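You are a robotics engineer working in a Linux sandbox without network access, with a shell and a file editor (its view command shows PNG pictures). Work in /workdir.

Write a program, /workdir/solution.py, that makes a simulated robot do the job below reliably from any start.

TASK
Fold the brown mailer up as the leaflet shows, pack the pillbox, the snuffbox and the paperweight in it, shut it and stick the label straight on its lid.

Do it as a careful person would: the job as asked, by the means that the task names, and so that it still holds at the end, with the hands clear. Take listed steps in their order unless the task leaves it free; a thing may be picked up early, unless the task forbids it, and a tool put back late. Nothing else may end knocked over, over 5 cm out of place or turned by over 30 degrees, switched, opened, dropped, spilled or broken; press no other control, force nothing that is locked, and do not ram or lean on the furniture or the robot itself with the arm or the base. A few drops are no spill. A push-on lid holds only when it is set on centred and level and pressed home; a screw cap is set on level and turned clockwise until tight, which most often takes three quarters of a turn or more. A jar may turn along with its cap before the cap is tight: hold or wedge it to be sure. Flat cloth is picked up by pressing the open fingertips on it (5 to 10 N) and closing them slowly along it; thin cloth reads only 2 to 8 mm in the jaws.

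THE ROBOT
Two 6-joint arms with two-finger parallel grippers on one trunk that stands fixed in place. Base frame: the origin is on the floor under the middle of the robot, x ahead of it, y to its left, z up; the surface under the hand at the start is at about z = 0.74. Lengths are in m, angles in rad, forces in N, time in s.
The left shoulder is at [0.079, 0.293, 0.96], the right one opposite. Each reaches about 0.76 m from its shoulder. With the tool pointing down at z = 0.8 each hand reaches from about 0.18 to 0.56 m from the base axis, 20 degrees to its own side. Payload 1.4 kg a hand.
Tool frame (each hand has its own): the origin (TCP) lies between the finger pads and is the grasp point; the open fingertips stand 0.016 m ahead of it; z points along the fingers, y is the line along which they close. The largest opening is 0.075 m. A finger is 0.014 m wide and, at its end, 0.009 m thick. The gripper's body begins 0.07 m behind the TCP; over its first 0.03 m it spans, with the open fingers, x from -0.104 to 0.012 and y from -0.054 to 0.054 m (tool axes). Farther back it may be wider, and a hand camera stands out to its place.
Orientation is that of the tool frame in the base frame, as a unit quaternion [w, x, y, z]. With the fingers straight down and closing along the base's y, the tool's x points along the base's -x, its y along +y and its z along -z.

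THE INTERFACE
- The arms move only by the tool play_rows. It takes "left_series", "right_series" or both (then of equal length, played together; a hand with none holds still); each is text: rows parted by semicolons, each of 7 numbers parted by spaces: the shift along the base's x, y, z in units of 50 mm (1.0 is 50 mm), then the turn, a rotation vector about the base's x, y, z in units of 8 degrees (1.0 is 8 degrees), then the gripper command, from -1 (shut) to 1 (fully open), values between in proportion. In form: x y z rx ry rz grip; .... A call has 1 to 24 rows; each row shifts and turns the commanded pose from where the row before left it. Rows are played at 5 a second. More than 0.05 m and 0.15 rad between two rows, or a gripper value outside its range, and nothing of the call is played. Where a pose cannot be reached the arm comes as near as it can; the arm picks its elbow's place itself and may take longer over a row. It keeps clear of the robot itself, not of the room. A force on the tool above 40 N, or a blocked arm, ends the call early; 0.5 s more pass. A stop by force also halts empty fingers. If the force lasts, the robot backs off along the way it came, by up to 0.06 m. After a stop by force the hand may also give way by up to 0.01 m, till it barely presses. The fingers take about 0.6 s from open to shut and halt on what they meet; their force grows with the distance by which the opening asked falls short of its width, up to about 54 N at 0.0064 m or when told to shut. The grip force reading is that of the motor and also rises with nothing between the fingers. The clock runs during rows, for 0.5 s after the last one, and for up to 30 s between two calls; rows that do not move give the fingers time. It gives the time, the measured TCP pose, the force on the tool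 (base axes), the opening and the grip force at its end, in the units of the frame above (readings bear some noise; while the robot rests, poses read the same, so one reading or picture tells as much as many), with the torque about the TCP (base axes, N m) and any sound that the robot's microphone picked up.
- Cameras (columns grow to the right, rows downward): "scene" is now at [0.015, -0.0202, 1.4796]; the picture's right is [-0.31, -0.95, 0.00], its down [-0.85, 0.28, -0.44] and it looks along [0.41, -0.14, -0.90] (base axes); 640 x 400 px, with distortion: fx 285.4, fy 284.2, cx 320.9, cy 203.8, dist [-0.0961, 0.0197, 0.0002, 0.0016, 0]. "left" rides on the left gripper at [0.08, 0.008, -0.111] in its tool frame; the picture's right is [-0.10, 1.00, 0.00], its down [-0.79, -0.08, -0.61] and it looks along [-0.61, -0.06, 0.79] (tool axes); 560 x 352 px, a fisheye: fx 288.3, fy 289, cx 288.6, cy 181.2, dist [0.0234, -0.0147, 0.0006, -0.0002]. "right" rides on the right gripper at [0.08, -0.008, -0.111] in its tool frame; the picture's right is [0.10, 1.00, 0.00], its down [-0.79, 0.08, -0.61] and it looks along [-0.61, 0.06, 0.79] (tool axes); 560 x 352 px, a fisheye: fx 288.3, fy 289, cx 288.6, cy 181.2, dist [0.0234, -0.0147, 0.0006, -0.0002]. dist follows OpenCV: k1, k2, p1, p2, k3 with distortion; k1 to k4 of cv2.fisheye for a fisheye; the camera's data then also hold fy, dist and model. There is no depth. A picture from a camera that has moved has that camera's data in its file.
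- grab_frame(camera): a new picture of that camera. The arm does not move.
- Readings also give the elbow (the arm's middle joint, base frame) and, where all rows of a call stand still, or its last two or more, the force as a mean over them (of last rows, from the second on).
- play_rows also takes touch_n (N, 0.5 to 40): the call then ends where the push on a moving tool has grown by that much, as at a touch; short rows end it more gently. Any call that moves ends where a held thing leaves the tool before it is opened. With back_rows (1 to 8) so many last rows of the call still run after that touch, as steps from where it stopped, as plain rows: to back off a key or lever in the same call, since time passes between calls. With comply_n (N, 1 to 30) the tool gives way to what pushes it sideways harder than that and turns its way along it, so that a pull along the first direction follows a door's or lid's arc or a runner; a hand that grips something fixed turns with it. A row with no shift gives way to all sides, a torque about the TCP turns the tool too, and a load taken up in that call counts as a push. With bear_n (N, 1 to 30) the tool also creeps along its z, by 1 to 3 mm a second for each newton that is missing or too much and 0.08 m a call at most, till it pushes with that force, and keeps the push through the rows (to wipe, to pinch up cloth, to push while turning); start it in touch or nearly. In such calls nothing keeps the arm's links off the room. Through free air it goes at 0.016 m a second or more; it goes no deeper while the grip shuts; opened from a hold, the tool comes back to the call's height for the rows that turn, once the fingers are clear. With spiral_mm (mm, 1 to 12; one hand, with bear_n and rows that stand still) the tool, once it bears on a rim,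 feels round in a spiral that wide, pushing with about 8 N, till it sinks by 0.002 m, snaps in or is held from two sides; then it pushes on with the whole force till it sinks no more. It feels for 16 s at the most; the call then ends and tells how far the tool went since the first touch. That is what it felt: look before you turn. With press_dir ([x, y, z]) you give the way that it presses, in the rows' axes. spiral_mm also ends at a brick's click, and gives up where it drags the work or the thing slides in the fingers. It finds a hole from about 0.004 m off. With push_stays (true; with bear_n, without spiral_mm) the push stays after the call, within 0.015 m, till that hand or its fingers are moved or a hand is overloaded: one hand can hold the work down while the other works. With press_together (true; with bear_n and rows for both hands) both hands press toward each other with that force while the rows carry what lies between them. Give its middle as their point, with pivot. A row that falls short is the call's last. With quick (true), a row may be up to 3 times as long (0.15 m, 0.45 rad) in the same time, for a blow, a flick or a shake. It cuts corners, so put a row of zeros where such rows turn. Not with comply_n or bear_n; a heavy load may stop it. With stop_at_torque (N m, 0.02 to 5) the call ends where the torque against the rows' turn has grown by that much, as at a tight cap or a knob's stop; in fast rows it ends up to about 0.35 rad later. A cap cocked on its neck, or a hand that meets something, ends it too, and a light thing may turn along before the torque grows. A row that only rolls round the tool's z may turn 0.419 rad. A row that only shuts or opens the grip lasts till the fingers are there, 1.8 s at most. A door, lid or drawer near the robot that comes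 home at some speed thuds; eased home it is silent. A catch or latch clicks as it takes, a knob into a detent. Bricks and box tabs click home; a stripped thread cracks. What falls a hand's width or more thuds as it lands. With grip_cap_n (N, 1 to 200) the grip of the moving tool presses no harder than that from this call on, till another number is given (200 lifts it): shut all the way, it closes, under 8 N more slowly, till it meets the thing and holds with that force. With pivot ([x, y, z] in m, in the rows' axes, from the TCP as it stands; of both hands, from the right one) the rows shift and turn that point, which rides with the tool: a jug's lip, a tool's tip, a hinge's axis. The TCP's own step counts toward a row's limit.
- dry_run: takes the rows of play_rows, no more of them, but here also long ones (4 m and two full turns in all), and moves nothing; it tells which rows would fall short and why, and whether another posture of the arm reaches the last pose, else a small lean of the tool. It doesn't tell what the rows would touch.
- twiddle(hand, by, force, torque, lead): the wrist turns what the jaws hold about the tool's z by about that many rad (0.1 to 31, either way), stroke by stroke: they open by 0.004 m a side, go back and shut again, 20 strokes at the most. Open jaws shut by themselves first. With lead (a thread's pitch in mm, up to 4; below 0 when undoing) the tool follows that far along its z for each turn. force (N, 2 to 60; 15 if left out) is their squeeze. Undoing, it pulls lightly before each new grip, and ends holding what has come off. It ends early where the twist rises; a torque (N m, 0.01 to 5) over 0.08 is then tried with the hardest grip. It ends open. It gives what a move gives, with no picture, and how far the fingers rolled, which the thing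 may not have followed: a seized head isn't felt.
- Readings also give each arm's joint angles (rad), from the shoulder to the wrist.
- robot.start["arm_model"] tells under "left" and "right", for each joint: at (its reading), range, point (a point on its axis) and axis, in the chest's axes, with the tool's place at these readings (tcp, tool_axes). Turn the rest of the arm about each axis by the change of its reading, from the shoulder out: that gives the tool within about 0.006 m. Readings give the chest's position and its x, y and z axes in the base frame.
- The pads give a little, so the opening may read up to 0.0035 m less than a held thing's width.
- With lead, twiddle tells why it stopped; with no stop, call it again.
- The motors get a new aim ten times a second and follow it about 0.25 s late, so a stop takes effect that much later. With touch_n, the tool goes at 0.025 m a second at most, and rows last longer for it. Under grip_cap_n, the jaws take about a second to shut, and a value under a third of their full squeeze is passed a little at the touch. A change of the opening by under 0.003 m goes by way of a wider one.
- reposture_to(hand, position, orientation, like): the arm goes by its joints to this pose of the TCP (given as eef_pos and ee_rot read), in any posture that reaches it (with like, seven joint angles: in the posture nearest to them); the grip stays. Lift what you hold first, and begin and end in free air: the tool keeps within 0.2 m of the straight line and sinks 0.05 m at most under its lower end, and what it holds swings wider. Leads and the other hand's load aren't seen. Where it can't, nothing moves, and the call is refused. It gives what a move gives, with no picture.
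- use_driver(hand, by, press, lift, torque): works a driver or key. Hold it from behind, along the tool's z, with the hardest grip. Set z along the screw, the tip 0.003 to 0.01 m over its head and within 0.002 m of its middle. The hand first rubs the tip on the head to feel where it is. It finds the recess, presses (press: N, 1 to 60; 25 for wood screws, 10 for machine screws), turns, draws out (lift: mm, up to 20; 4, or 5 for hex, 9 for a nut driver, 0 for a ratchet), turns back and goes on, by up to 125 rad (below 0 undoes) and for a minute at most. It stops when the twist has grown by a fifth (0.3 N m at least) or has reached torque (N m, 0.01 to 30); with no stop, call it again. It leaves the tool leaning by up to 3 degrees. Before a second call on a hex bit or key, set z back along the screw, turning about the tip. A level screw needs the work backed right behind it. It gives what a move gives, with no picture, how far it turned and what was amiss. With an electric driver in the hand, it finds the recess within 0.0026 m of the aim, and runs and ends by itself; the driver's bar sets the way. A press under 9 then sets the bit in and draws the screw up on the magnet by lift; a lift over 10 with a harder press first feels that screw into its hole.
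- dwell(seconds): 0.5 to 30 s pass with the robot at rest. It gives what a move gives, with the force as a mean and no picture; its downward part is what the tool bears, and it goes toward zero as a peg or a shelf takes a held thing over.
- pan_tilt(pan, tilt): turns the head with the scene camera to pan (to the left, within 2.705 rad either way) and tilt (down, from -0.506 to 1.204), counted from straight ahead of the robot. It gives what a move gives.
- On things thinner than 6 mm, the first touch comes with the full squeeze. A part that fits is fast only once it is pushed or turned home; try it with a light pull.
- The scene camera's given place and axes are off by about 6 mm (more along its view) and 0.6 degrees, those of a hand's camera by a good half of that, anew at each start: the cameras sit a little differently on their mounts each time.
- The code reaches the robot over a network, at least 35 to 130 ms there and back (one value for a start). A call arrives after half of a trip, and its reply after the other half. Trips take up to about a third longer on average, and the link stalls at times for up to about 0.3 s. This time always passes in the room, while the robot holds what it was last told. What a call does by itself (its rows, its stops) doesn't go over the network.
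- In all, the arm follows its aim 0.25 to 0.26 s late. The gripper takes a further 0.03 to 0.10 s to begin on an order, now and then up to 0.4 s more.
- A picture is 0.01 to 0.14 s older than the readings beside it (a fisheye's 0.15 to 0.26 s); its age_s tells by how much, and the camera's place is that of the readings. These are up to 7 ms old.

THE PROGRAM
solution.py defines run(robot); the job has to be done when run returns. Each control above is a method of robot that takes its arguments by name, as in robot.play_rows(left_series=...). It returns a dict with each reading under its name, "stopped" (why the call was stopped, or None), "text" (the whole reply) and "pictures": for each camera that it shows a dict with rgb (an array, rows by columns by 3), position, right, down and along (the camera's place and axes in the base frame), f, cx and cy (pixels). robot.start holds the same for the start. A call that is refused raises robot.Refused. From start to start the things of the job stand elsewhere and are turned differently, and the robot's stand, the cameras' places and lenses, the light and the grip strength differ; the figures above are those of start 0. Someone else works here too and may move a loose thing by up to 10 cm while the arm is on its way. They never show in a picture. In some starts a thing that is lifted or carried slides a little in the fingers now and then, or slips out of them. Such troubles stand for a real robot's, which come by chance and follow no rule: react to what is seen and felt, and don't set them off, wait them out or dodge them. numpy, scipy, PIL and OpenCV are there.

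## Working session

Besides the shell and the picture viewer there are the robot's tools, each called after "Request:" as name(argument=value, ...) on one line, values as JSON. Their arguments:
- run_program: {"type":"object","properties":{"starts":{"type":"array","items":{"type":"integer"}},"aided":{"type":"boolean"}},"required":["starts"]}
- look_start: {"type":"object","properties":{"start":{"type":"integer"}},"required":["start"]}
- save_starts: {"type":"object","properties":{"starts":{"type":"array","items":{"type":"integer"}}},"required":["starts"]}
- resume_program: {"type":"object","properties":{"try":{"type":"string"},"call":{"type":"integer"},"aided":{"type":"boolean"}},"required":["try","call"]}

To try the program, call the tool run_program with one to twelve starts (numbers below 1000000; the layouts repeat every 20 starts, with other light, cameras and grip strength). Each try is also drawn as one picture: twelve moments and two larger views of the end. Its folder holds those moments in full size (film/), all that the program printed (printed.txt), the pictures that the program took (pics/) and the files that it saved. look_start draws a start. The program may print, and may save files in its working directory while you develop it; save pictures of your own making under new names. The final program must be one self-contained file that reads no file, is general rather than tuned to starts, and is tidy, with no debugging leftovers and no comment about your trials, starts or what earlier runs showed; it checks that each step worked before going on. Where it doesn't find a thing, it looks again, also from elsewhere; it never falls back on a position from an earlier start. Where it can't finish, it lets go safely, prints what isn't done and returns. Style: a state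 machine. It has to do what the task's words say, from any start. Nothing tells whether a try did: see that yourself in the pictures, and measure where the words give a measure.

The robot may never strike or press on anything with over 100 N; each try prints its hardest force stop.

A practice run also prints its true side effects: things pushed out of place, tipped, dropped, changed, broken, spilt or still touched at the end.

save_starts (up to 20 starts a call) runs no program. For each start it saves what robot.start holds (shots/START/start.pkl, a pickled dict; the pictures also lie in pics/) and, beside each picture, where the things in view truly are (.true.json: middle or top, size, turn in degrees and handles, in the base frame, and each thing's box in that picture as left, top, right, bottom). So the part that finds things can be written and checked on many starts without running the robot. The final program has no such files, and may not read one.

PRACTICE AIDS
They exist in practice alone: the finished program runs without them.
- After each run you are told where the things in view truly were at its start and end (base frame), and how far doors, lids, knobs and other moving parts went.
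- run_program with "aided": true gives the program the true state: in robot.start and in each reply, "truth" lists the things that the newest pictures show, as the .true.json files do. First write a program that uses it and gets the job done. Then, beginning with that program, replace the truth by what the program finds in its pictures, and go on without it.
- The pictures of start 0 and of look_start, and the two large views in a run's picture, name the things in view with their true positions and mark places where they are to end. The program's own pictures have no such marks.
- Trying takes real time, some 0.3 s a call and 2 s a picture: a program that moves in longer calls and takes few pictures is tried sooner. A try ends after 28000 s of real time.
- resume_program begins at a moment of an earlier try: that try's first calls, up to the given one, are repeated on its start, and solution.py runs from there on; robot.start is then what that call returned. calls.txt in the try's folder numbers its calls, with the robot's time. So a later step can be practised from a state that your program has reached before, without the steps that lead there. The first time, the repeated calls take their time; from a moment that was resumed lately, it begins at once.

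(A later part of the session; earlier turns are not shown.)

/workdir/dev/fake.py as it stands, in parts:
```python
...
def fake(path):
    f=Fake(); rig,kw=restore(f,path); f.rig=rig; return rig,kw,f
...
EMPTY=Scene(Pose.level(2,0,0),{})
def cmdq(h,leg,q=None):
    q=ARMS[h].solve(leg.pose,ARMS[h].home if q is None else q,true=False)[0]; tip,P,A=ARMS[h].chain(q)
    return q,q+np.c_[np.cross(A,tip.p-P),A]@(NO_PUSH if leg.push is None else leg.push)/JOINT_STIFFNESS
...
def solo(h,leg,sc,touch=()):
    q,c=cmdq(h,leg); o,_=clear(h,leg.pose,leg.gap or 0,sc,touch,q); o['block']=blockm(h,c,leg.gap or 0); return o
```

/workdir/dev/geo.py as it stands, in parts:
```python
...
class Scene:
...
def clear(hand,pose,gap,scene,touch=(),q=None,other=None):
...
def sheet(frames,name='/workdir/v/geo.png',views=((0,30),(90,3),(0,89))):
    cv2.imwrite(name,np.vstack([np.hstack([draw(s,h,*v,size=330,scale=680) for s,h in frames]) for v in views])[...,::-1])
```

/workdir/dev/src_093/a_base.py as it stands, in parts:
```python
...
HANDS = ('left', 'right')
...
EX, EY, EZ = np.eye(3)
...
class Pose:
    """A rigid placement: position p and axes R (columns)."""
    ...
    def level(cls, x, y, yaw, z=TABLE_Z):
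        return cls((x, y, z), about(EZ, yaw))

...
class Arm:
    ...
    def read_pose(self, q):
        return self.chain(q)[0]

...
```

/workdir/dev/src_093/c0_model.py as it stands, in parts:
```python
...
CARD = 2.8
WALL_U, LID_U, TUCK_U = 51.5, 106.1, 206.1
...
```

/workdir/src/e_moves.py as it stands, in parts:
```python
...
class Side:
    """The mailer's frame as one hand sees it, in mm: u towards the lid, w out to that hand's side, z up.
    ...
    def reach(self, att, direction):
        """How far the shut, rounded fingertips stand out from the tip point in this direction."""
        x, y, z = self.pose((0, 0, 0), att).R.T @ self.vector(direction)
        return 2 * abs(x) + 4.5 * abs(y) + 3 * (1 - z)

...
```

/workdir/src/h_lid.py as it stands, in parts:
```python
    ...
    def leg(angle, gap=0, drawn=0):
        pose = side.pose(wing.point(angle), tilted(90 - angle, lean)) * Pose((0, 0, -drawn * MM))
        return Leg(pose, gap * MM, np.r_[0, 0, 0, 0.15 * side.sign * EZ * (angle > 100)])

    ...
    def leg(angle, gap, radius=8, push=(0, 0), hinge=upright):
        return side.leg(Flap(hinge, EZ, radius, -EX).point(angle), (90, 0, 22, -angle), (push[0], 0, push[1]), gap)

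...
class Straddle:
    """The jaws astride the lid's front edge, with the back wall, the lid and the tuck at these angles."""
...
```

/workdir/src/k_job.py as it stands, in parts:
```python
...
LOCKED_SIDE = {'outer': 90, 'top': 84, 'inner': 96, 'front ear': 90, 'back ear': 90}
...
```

```bash
cd /workdir; cat src/g_sides.py; cat src/j_zeyes.py
```

```text
# ------------------------------------------------------ ears and side walls

EAR_WAY = {'front': {-20: (42, 9, 8, 0.07, 0.5, -75, -20, 15, 0),
                     20: (41, 9, 9, 0.07, 0.7, -75, -20, 17, 0),
                     45: (39, 9, 10, 0.07, 0.6, -75, -18, 20, 0),
                     90: (37, 6, 12, 0.08, 0.3, -75, -5, 22, 0),
                     125: (35, 8, 14, 0.08, 0.2, -80, 4, 26, 0),
                     160: (35, 9, 14, 0.09, 0.2, -80, 6, 27, 0)},
           'back': {-20: (42, 22, 13, 0.06, 0.5, -40, -28, 37, 0),
                    0: (40, 18, 13, 0.06, 0.5, -40, -28, 35, 0),
                    45: (37, 8, 13, 0.06, 0.4, -42, -35, 34, 0),
                    90: (35, 7, 14, 0.07, 0.2, -55, -38, 25, 0),
                    125: (35, 8, 15, 0.08, 0.2, -68, -36, 10, 0),
                    150: (35, 8, 15, 0.08, 0.2, -70, -36, 5, 0)}}
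EAR_TOP, EAR_WALL = {'front': 134, 'back': 142}, {'front': 90, 'back': 80}


def fold_ears(rig, mailer, hand, walls, more):
    """Sweep one side's ears of these walls far into the box, so that they spring back to square."""
    side = mailer.side(hand)
    hold_down(rig, mailer.side(OTHER[hand]), (-3, 180, 3), tilted(108, 16), 18, 50)
    for wall in walls:
        flap, rest = ear_flap(wall, min(mailer[wall], EAR_WALL[wall])), min(mailer[f'{hand} {wall} ear'], 60)
        press_over(rig, side, flap, EAR_WAY[wall], rest, EAR_TOP[wall] + more, 5)
        rig.move(hand, [side.pose((-40, 190, 130), (-30, -10, 25))], 0.15)
    rig.play({OTHER[hand]: let_up(rig, OTHER[hand], 0.09 * EZ)})


SIDE_U, ROLL_REACH = 3, 28
SIDE_FLAP = Flap((SIDE_U, OUTER_V, CARD / 2), EY, TIP_V + 2 - OUTER_V)
CREASE = [(3, 0, 5.3, -3), (8, 0.3, 5.3, -8), (14, 1, 5.3, -14), (21, 2.5, 5.3, -20), (29, 3.3, 5.3, -22), (34, 3.5, 5.3, -20)]
RAISE = [(7, 0.5, 3.5, 8), (12, 1, 4, 9), (18, 2, 4, 11), (25, 3, 3.5, 13), (33, 4, 2.8, 16), (42, 5, 2, 19), (52, 6, 1.2, 22),
         (64, 7, 0.6, 24), (76, 8, 0.4, 26), (88, 9, 0.4, 26), (100, 10, 0.4, 26)]
ROLL = [(22, 32, 29, 30, None, 0, 0), (45, 34, 31, 32, None, 0.5, 0), (65, 38, 33, 34, None, 1.5, 0), (82, 42, 34, 36, 12, 1.8, 0.6),
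        (92, 52, 35, 36, 24, 2.5, 2), (92, 76, 35, 30, 8, 2.5, 5), (92, 95, 36, 22, 0, 2.5, 6), (92, 120, 37, 12, -1, 2.5, 5.5),
        (92, 145, 37, 4, -1, 2, 3), (92, 160, 37, 1, -1, 2, 2)]


def hold_floor(rig, side):
    hold_down(rig, side, (-1, 39, 3), (96, -15, 29), 16, 0, 90)


def leave_floor(rig, side):
    legs = [Leg(None, push=NO_PUSH), side.pose((-1, 55, 35), (96, -15, 32)), side.pose((-10, 95, 100), (96, -15, 36)), side.pose((-20, 190, 150), (70, -10, 25))]
    rig.move(side.hand, legs, 0.15)


def crease_side(rig, side):
    """Lift a flat side strip by its cut edge, so that it keeps a kink and its edge stays off the table."""
    att, down = (0, -23, 0), -1.2 * EZ
    foot = SIDE_FLAP.point(0) * (1, 1, 0) + side.reach(att, -EY) * EY + (side.reach(att, -EZ) - 0.3) * EZ
    rig.play({side.hand: rig.swing(side.hand, side.pose(foot + (0, 15, 60), att), 0)})
    legs = [side.leg(foot + (0, 7, 10), att), side.leg(foot + 3 * EY, att, down), side.leg(foot - 2 * EY, att, down - 3 * EY)]
    stroke(rig, side.hand, legs + [side.leg(foot - EY, att, down + (rub, -4.5, 0)) for rub in (3, -3, 0)], 0.04)
    offset = side.local(rig.tip(side.hand).p) - SIDE_FLAP.point(0)
    legs = [side.leg(SIDE_FLAP.point(angle, SIDE_FLAP.radius - short) + offset, (0, -23, lean),
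                     SIDE_FLAP.push(angle, 1.6 * min(1, angle / 20), bite)) for angle, short, bite, lean in CREASE]
    stroke(rig, side.hand, legs)
    rig.robot.dwell(seconds=1.5)
    stroke(rig, side.hand, [legs[3]._replace(push=NO_PUSH), side.pose(SIDE_FLAP.point(12) + 16 * EY, att)], 0.08)


def strip_point(outer, bend, reach=TIP_V - INNER_V, behind=0.0):
    """A point by a side wall's inner panel, `reach` from its hinge, with the wall folded by these angles."""
    strip = Flap((SIDE_U, OUTER_V, CARD / 2), EY, TOP_V - OUTER_V)
    hinge = strip.point(outer) + (INNER_V - TOP_V) * strip.radial(outer + min(0.8 * bend, 92))
    return hinge + reach * strip.radial(outer + bend) - behind * strip.radial(outer + bend + 90)


def raise_side(rig, side, edge, lower):
    """Carry a side strip's kinked edge up on a fingertip till the wall nearly stands, and let it spring back.

    The fingertip meets the edge `lower` mm farther down than usual.
    """
    _, out, up = edge - SIDE_FLAP.hinge
    start = np.clip(np.degrees(np.arctan2(up, out)) - 5, RAISE[0][0], 40)
    keys = [[np.interp(start, next(zip(*RAISE)), part) for part in zip(*RAISE)]] + [key for key in RAISE if key[0] > start + 3]
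    att, first = (0, -20, keys[0][3]), SIDE_FLAP.point(start, SIDE_FLAP.radius - keys[0][1])
    foot = first + (side.reach(att, -EY) - 1.5) * EY - 9 * EZ
    foot[2] = max(foot[2] - lower, 3)
    rows = rig.swing(side.hand, side.pose(foot + (0, 22, 35), att), 0)
    rig.play({side.hand: rows + rig.line(side.hand, [side.pose(foot + (0, 12, 2), att)], 0.06, after=rows[-1])})
    foot += (rig.aimed(side.hand).p - rig.tip(side.hand).p)[2] / MM * EZ
    stroke(rig, side.hand, [side.leg(foot + 8 * EY, att), side.leg(foot, att, -3.5 * EY)], 0.06)
    offset = side.local(rig.tip(side.hand).p) - first
    legs = [side.leg(SIDE_FLAP.point(angle, SIDE_FLAP.radius - short) + offset * (1, 1, 1 - angle / 130), (0, -20 - max(0, angle - 46) / 5, lean),
                     SIDE_FLAP.push(angle, 1.6 * min(1, (angle - start + 2) / 14), bite)) for angle, short, bite, lean in keys]
    stroke(rig, side.hand, legs)
    rig.robot.dwell(seconds=2)
    stroke(rig, side.hand, [leg._replace(push=NO_PUSH) for leg in legs[-2:-7:-1]] + [legs[-6].pose.shifted(side.vector((0, 8, -5)) * MM)], 0.1)


def roll_leg(side, outer, bend, back, lean, clear, inward, down):
    """The inner fingertip on the inner panel's back, the other one `clear` of the upright wall, or shut."""
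    axes = side.box.R @ about(EX, -side.sign * lean) @ attitude(0, back, 180)
    point = strip_point(outer, bend, ROLL_REACH, 4.8)
    gap = 0 if clear is None else max(0, (OUTER_V + CARD / 2 + clear - point[1]) / cosd(lean) - 3.3)
    shift = axes[:, 1] * side.sign * (gap / 2 + 3.3) + 3 * axes[:, 2]
    return Leg(Pose(side.pose(point, (0, 0, 0)).p + shift * MM, axes), gap * MM, side.wrench((0.4 * down, -inward, -down)))


def roll_side(rig, side, edge, again):
    """Roll a raised side strip over the ears and squeeze its tab along the floor into the slot."""
    legs = [roll_leg(side, *key) for key in ROLL[4 * again:]]
    first = legs[0].pose.shifted(side.vector((0, 25, -6) if again else (0, max(12, edge[1] - 160), 0)) * MM)
    rows = rig.swing(side.hand, first * Pose((0, 0, -0.07)), 0.07 * again)
    rig.play({side.hand: rows + rig.line(side.hand, [first], after=rows[-1])})
    stroke(rig, side.hand, legs[:-2])
    rig.robot.dwell(seconds=4)
    stroke(rig, side.hand, legs[-2:])


def lock_side(rig, side):
    """Squeeze a rolled wall, and rock the hand so that the inner finger drives the tab down, till it clicks."""
    def leg(lean, down=0.0, twist=0.0, gap=0, z=26):
        leg = side.leg((SIDE_U, EAR_V + 0.5, z), (0, -35, lean), (0.2 * down, 0, -down), gap)
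        return leg._replace(push=leg.push + np.r_[0, 0, 0, side.box.R @ EX * side.sign * twist])

    rig.move(side.hand, [leg(0)])
    rig.grip(side.hand, 0)
    leave_floor(rig, Side(side.box, OTHER[side.hand]))
    for lean, twist in ((-3, 1.0), (-7, 1.6), (-12, 1.6), (-17, 1.6)):
        if not rig.clicked:
            rig.move(side.hand, [leg(lean, 10, twist)])
    gap = 22 if rig.clicked else 70
    rig.grip(side.hand, 0, grip_cap_n=22)
    rig.move(side.hand, [leg(-3, 4)])
    rig.grip(side.hand, 0.016)
    rig.move(side.hand, [leg(0, gap=gap, z=30)], grip_cap_n=200)
    rig.move(side.hand, [side.leg((SIDE_U - 25, EAR_V, 100), (0, -33, 0))], 0.1)


def nudge_walls(rig, side, back):
    """Push the front wall and pull the back wall upright, where the friction in their creases keeps them."""
    att = (0, -20, 15)
    front = np.array([-WALL_U - CARD / 2 - side.reach(att, EX), 60, 46])
    rows = rig.swing(side.hand, side.pose(front + (-25, 10, 45), att), 0)
    rows += rig.line(side.hand, [side.leg(front - 20 * EX, att)], after=rows[-1])
    rig.play({side.hand: rows})
    stroke(rig, side.hand, [side.leg(front + 2 * EX, att, 3 * EX)], 0.03)
    stroke(rig, side.hand, [side.leg(front - 12 * EX, att)], 0.02)
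    hook, wing = (-10, -15, 42), Flap((WALL_U, 116, CARD / 2), EX, 108)
    behind, out = wing.point(back, behind=22), 42 * EY
    legs = [side.pose(front + (-25, 30, 45), att), side.pose((0, 165, 125), hook), side.pose(behind + out, hook), side.pose(behind, hook)]
    rig.move(side.hand, legs, 0.15)
    stroke(rig, side.hand, [side.leg(wing.point(98, behind=7), hook, -0.7 * EX)], 0.05)
    stroke(rig, side.hand, [side.leg(wing.point(84, behind=12), hook)], 0.025)
    rig.move(side.hand, [side.pose(wing.point(84, behind=12) + out, hook), side.pose((3, 220, 90), (0, -20, 20))], 0.15)


# ------------------------------------------------------------------ looking

def watch_pose(box, hand):
    """A pose from which a hand's camera has the whole mailer in view."""
    level = Pose.level(max(box.p[0], 0.345), box.p[1], np.clip(box.yaw, -8, 8))
    return Side(level, hand).pose((-70, 160, 220), (25, -8, 22))


THING_AREA, LABEL_AREA = ((0.44, 0.2), (0.29, 0.42)), ((0.38, -0.38), (0.22, 0.24))


class Eyes:
    """Finds the things of the job in the cameras' pictures."""

    def __init__(self, rig):
        self.rig, self.views = rig, []

    def find_blank(self, attempt):
        """The flat blank's pose by the scene camera, which is set right by it."""
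        rig = self.rig
        rig.robot.pan_tilt(pan=(0, -0.25, 0.25, 0)[attempt % 4 - 1], tilt=1.12)
        view = rig.look('scene')
        blank, fit = search_blank(view, Pose.level(0.32, 0, 0), 0.27, np.arange(-48, 49, 4))
        for reaches in ((12, 8, 5, 3), (4, 3, 3)):
            camera, _ = camera_from_blank(view, blank, view.pose, reaches, (0.02, 0.03))
            if camera is None:
                return None
            seen = view.pose * camera.inverse() * blank
            blank = Pose.level(*view.on_level(view.project(seen.p)[None], TABLE_Z)[0, :2], seen.yaw)
        camera, _ = camera_from_blank(view, blank, view.pose, (4, 3, 3), (0.006, 0.01))
        if camera is None:
            return None
        rig.scene_error = rig.scene_error * view.pose.inverse() * camera
        return blank

    def watch(self, box):
        """Pictures of the mailer from both hands and the head."""
        rig = self.rig
        rig.fly({hand: watch_pose(box, hand) for hand in HANDS}, OPENING)
        return [rig.look('scene'), rig.look('left', steady=True), rig.look('right')]

    def survey(self, mailer, expected, fixed):
        """The mailer as it is now. If it isn't seen where it should be, it is sought all over the table."""
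        for attempt in range(3):
            self.views = self.watch(mailer.pose)
            seen, support = fit_mailer(self.views, mailer, expected, fixed)
            if support < 0.8 * WELL_SEEN:
                park(self.rig)
                guess = mailer.folded(expected) if attempt else mailer
                pose, _ = search_mailer(self.rig.look('scene'), guess, 0.22, mailer.pose.yaw + np.arange(-90, 91, 6))
                mailer = Mailer(pose, mailer.angles)
            elif attempt or np.linalg.norm(seen.pose.p - mailer.pose.p) < 0.07:
                return seen.folded({'lid': 180 - seen['back'] - lid_gape(self.views[1:], seen.pose)}) if is_shut(seen, NEARLY_SHUT) else seen
            else:
                mailer, self.rig.card = seen, Shape(seen).points()
        raise Failure('lost sight of the mailer')

    def glance(self, mailer, expected, fixed):
        """The mailer's pose by the head and the left hand while the right hand is at work on it, or None.

        It may have slid to or from the robot; `expected` gives, for a pose, the likely angles of the hinges in work.
        """
        views, fits = [self.rig.look('scene'), self.rig.look('left')], []
        for slid in (0, -12, 12, -24, -36, -48):
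            pose = mailer.pose * Pose(slid * MM * EX)
            angles = expected(pose)
            fits.append(Fit(views, Mailer(pose, mailer.angles | angles | fixed)))
            fits[-1].refine((8, 5, 3, 3), [0.3 if name in fixed else 8 if name in angles else 2 for name in NAMES])
        fit = max(fits, key=lambda fit: fit.support().sum())
        return fit.mailer.pose if fit.support().sum() > WELL_SEEN else None

    def tour(self, hand, area, z):
        """Views of an area, each with the part to search: from the head with the hands parked, then also from a hand over it."""
        rig, (middle, reach) = self.rig, area
        park(rig)
        yield rig.look('scene'), middle, reach
        for share in ((0, 0), (-0.3, 0.45), (0.3, 0.3), (0, -0.45)):
            target = middle + np.multiply(share, reach) * (1, SIDE[hand])
            pose = looking_at(hand, np.r_[target, z], 0, 12, 180, 0.34)
            if rig.arms[hand].room(pose) > 0:
                rig.play({hand: rig.swing(hand, pose, OPENING)})
                yield rig.look('scene'), middle, reach
                yield rig.look(hand, steady=True), target, 0.18

    def find_things(self):
        """Where each of the things to pack stands."""
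        spots = {}
        for view, around, reach in self.tour('left', THING_AREA, TABLE_Z):
            for name in THINGS.keys() - spots.keys():
                spot, score = find_thing(view, name, around, reach)
                if score > 0.7:
                    spots[name] = spot
            if len(spots) == len(THINGS):
                return {name: spots[name] for name in THINGS}
        raise Failure('could not find the ' + ' and the '.join(THINGS.keys() - spots.keys()))

    def look_closely(self, name, spot, grasp):
        """A thing's pose from just before the grasp, or None if it isn't there."""
        rig = self.rig
        rig.fly({'left': grasp_pose(spot.p, grasp) * Pose((0, 0, -0.07))}, OPENING)
        view = rig.look('left', steady=True)
        for reach, least in ((0.045, 0.5), (0.12, 0.65)):
            found, score = find_thing(view, name, spot.p[:2], reach)
            if score > least:
                return found
        return None

    def find_label(self):
        """The label's pose on its feeder."""
        for view, around, reach in self.tour('right', LABEL_AREA, LABEL_Z):
            label, score = find_label(view, around, reach)
            if score > 0.7:
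                return label
        raise Failure('could not find the label')

    def look_at_label(self, label):
        """The label's pose from close by, or None if it isn't there."""
        rig = self.rig
        rig.play({'right': rig.swing('right', looking_at('right', label.p, label.yaw, 0, 0, 0.19), OPENING)})
        label, score = find_label(rig.look('right', steady=True), label.p[:2], 0.07)
        return label if score > 0.7 else None

    def label_slip(self, hold):
        """How the label lies in the right hand, against how it should, or None if it isn't there."""
        rig = self.rig
        meant = label_in_hand(rig.tip('right'), hold)
        fits = [fit_label(view, fit_label(view, meant)[0]) for view in (rig.look('scene'), rig.look('left'))]
        label, score = fits[0] if fits[0][1] > 0.4 else max(fits, key=lambda fit: fit[1])
        return None if score < 0.2 else meant.inverse() * label if score > 0.4 else Pose()

    def label_on_lid(self, box):
        """The label's pose against its place on the lid by the latest survey, or None if it isn't there."""
        place = label_place(box)
        label, score = max((find_label(view, place.p[:2], 0.07, place.p[2]) for view in self.views), key=lambda found: min(found[1], 0.8))
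        return place.inverse() * label if score > 0.6 else None
```

```bash
cd /workdir; cat > /tmp/fs.py <<'EOF'
exec(open('/workdir/dev/fake.py').read())
BASE={'front':89,'back':91,'left wing':88,'right wing':88}
for h in HANDS: BASE.update({f'{h} {n}':a for n,a in LOCKED_SIDE.items()})
def stop_leg(box,att,w,push=(2,0,-12)):
    s=Side(box,'left'); p=np.array([-(WALL_U+CARD/2+s.reach(att,-EX)+1),w,s.reach(att,-EZ)]); return s.leg(p,att,push,0)
def pair2(l,r):
    (ql,cl),(qr,cr)=cmdq('left',l),cmdq('right',r); gl,gr=l.gap or 0,r.gap or 0
    f=lambda a,b:clear('left',ARMS['left'].read_pose(a),gl,EMPTY,(),a,('right',ARMS['right'].read_pose(b),gr,b))[0]['other']
    a,b=f(ql,qr),f(cl,cr); return '%d(%s)/%d'%(a[0]+15,a[1],b[0]+15)
box=Pose.level(0.392,0,0)
for att in ((90,-20,40),(90,-22,36),(97,-22,38),(85,-24,34),(90,-18,42)):
  for w in (35,50):
    l=stop_leg(box,att,w); out=[]
    for lid in (6,32,46,56,68):
        sc=Scene(box,BASE|{'lid':lid,'tuck':130}); o=solo('left',l,sc,('front',))
        r=Straddle(Side(box,'right'),91,lid,128).leg(30,36,0,(-1.2,-5)); out.append('lid%d card %d %s hands %s'%(lid,o['card'][0],o['card'][1].split('/')[0],pair2(l,r)))
    print(att,w,'reach %d table %d block %d(%s)'%(o['reach'][0],o['table'][0],*o['block']),'|',' | '.join(out),flush=True)
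l=stop_leg(box,(90,-20,40),40); fr=[]
for lid in (6,34,56):
    r=Straddle(Side(box,'right'),91,lid,128).leg(30,36,0,(-1.2,-5))
    fr.append((Scene(box,BASE|{'lid':lid,'tuck':130}),[('left',l.pose,0,cmdq('left',l)[0]),('right',r.pose,r.gap,cmdq('right',r)[0])]))
sheet(fr)
EOF
timeout 550 python3 /tmp/fs.py
```

```text
(90, -20, 40) 35 reach 28 table 11 block 44(link) | lid6 card 4 finger hands 44(body)/52 | lid32 card 4 finger hands 14(body)/39 | lid46 card 3 body hands 12(body)/38 | lid56 card 3 body hands 9(body)/36 | lid68 card -3 body hands -2(body)/28
(90, -20, 40) 50 reach 26 table 11 block 43(body) | lid6 card 5 finger hands 45(body)/60 | lid32 card 5 finger hands 25(body)/52 | lid46 card 5 finger hands 22(body)/52 | lid56 card 5 finger hands 21(body)/50 | lid68 card 4 body hands 8(body)/38
(90, -22, 36) 35 reach 29 table 19 block 38(link) | lid6 card 8 finger hands 46(body)/53 | lid32 card 8 finger hands 6(link)/25 | lid46 card 5 body hands 6(body)/23 | lid56 card 5 body hands 4(body)/22 | lid68 card 0 body hands -6(body)/24
(90, -22, 36) 50 reach 27 table 19 block 38(link) | lid6 card 7 finger hands 47(body)/56 | lid32 card 7 finger hands 19(body)/40 | lid46 card 7 finger hands 16(body)/39 | lid56 card 7 finger hands 15(body)/38 | lid68 card 4 body hands 3(body)/35
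(97, -22, 38) 35 reach 27 table 18 block 27(body) | lid6 card 9 finger hands 57(body)/71 | lid32 card 9 finger hands 12(link)/31 | lid46 card 5 body hands 7(body)/30 | lid56 card 5 body hands 6(body)/30 | lid68 card 0 body hands -3(body)/30
(97, -22, 38) 50 reach 25 table 18 block 27(body) | lid6 card 6 finger hands 57(body)/71 | lid32 card 6 finger hands 22(body)/45 | lid46 card 6 finger hands 18(body)/46 | lid56 card 6 finger hands 18(body)/45 | lid68 card 5 body hands 8(body)/44
(85, -24, 34) 35 reach 30 table 20 block 36(link) | lid6 card 11 finger hands 41(body)/50 | lid32 card 11 finger hands 0(link)/18 | lid46 card 6 body hands 2(link)/16 | lid56 card 7 body hands 1(body)/17 | lid68 card 1 body hands -2(body)/17
(85, -24, 34) 50 reach 27 table 20 block 36(link) | lid6 card 10 finger hands 42(body)/59 | lid32 card 10 finger hands 16(link)/33 | lid46 card 10 finger hands 16(body)/32 | lid56 card 9 body hands 11(body)/32 | lid68 card 5 body hands -2(body)/28
(90, -18, 42) 35 reach 28 table 8 block 44(link) | lid6 card 2 finger hands 43(body)/53 | lid32 card 2 finger hands 17(body)/43 | lid46 card 0 body hands 15(body)/45 | lid56 card 0 body hands 12(body)/43 | lid68 card -5 body hands 2(body)/29
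(90, -18, 42) 50 reach 26 table 8 block 45(link) | lid6 card 3 finger hands 44(body)/63 | lid32 card 3 finger hands 28(body)/53 | lid46 card 3 finger hands 25(body)/54 | lid56 card 3 finger hands 23(body)/53 | lid68 card 3 finger hands 10(body)/38
```

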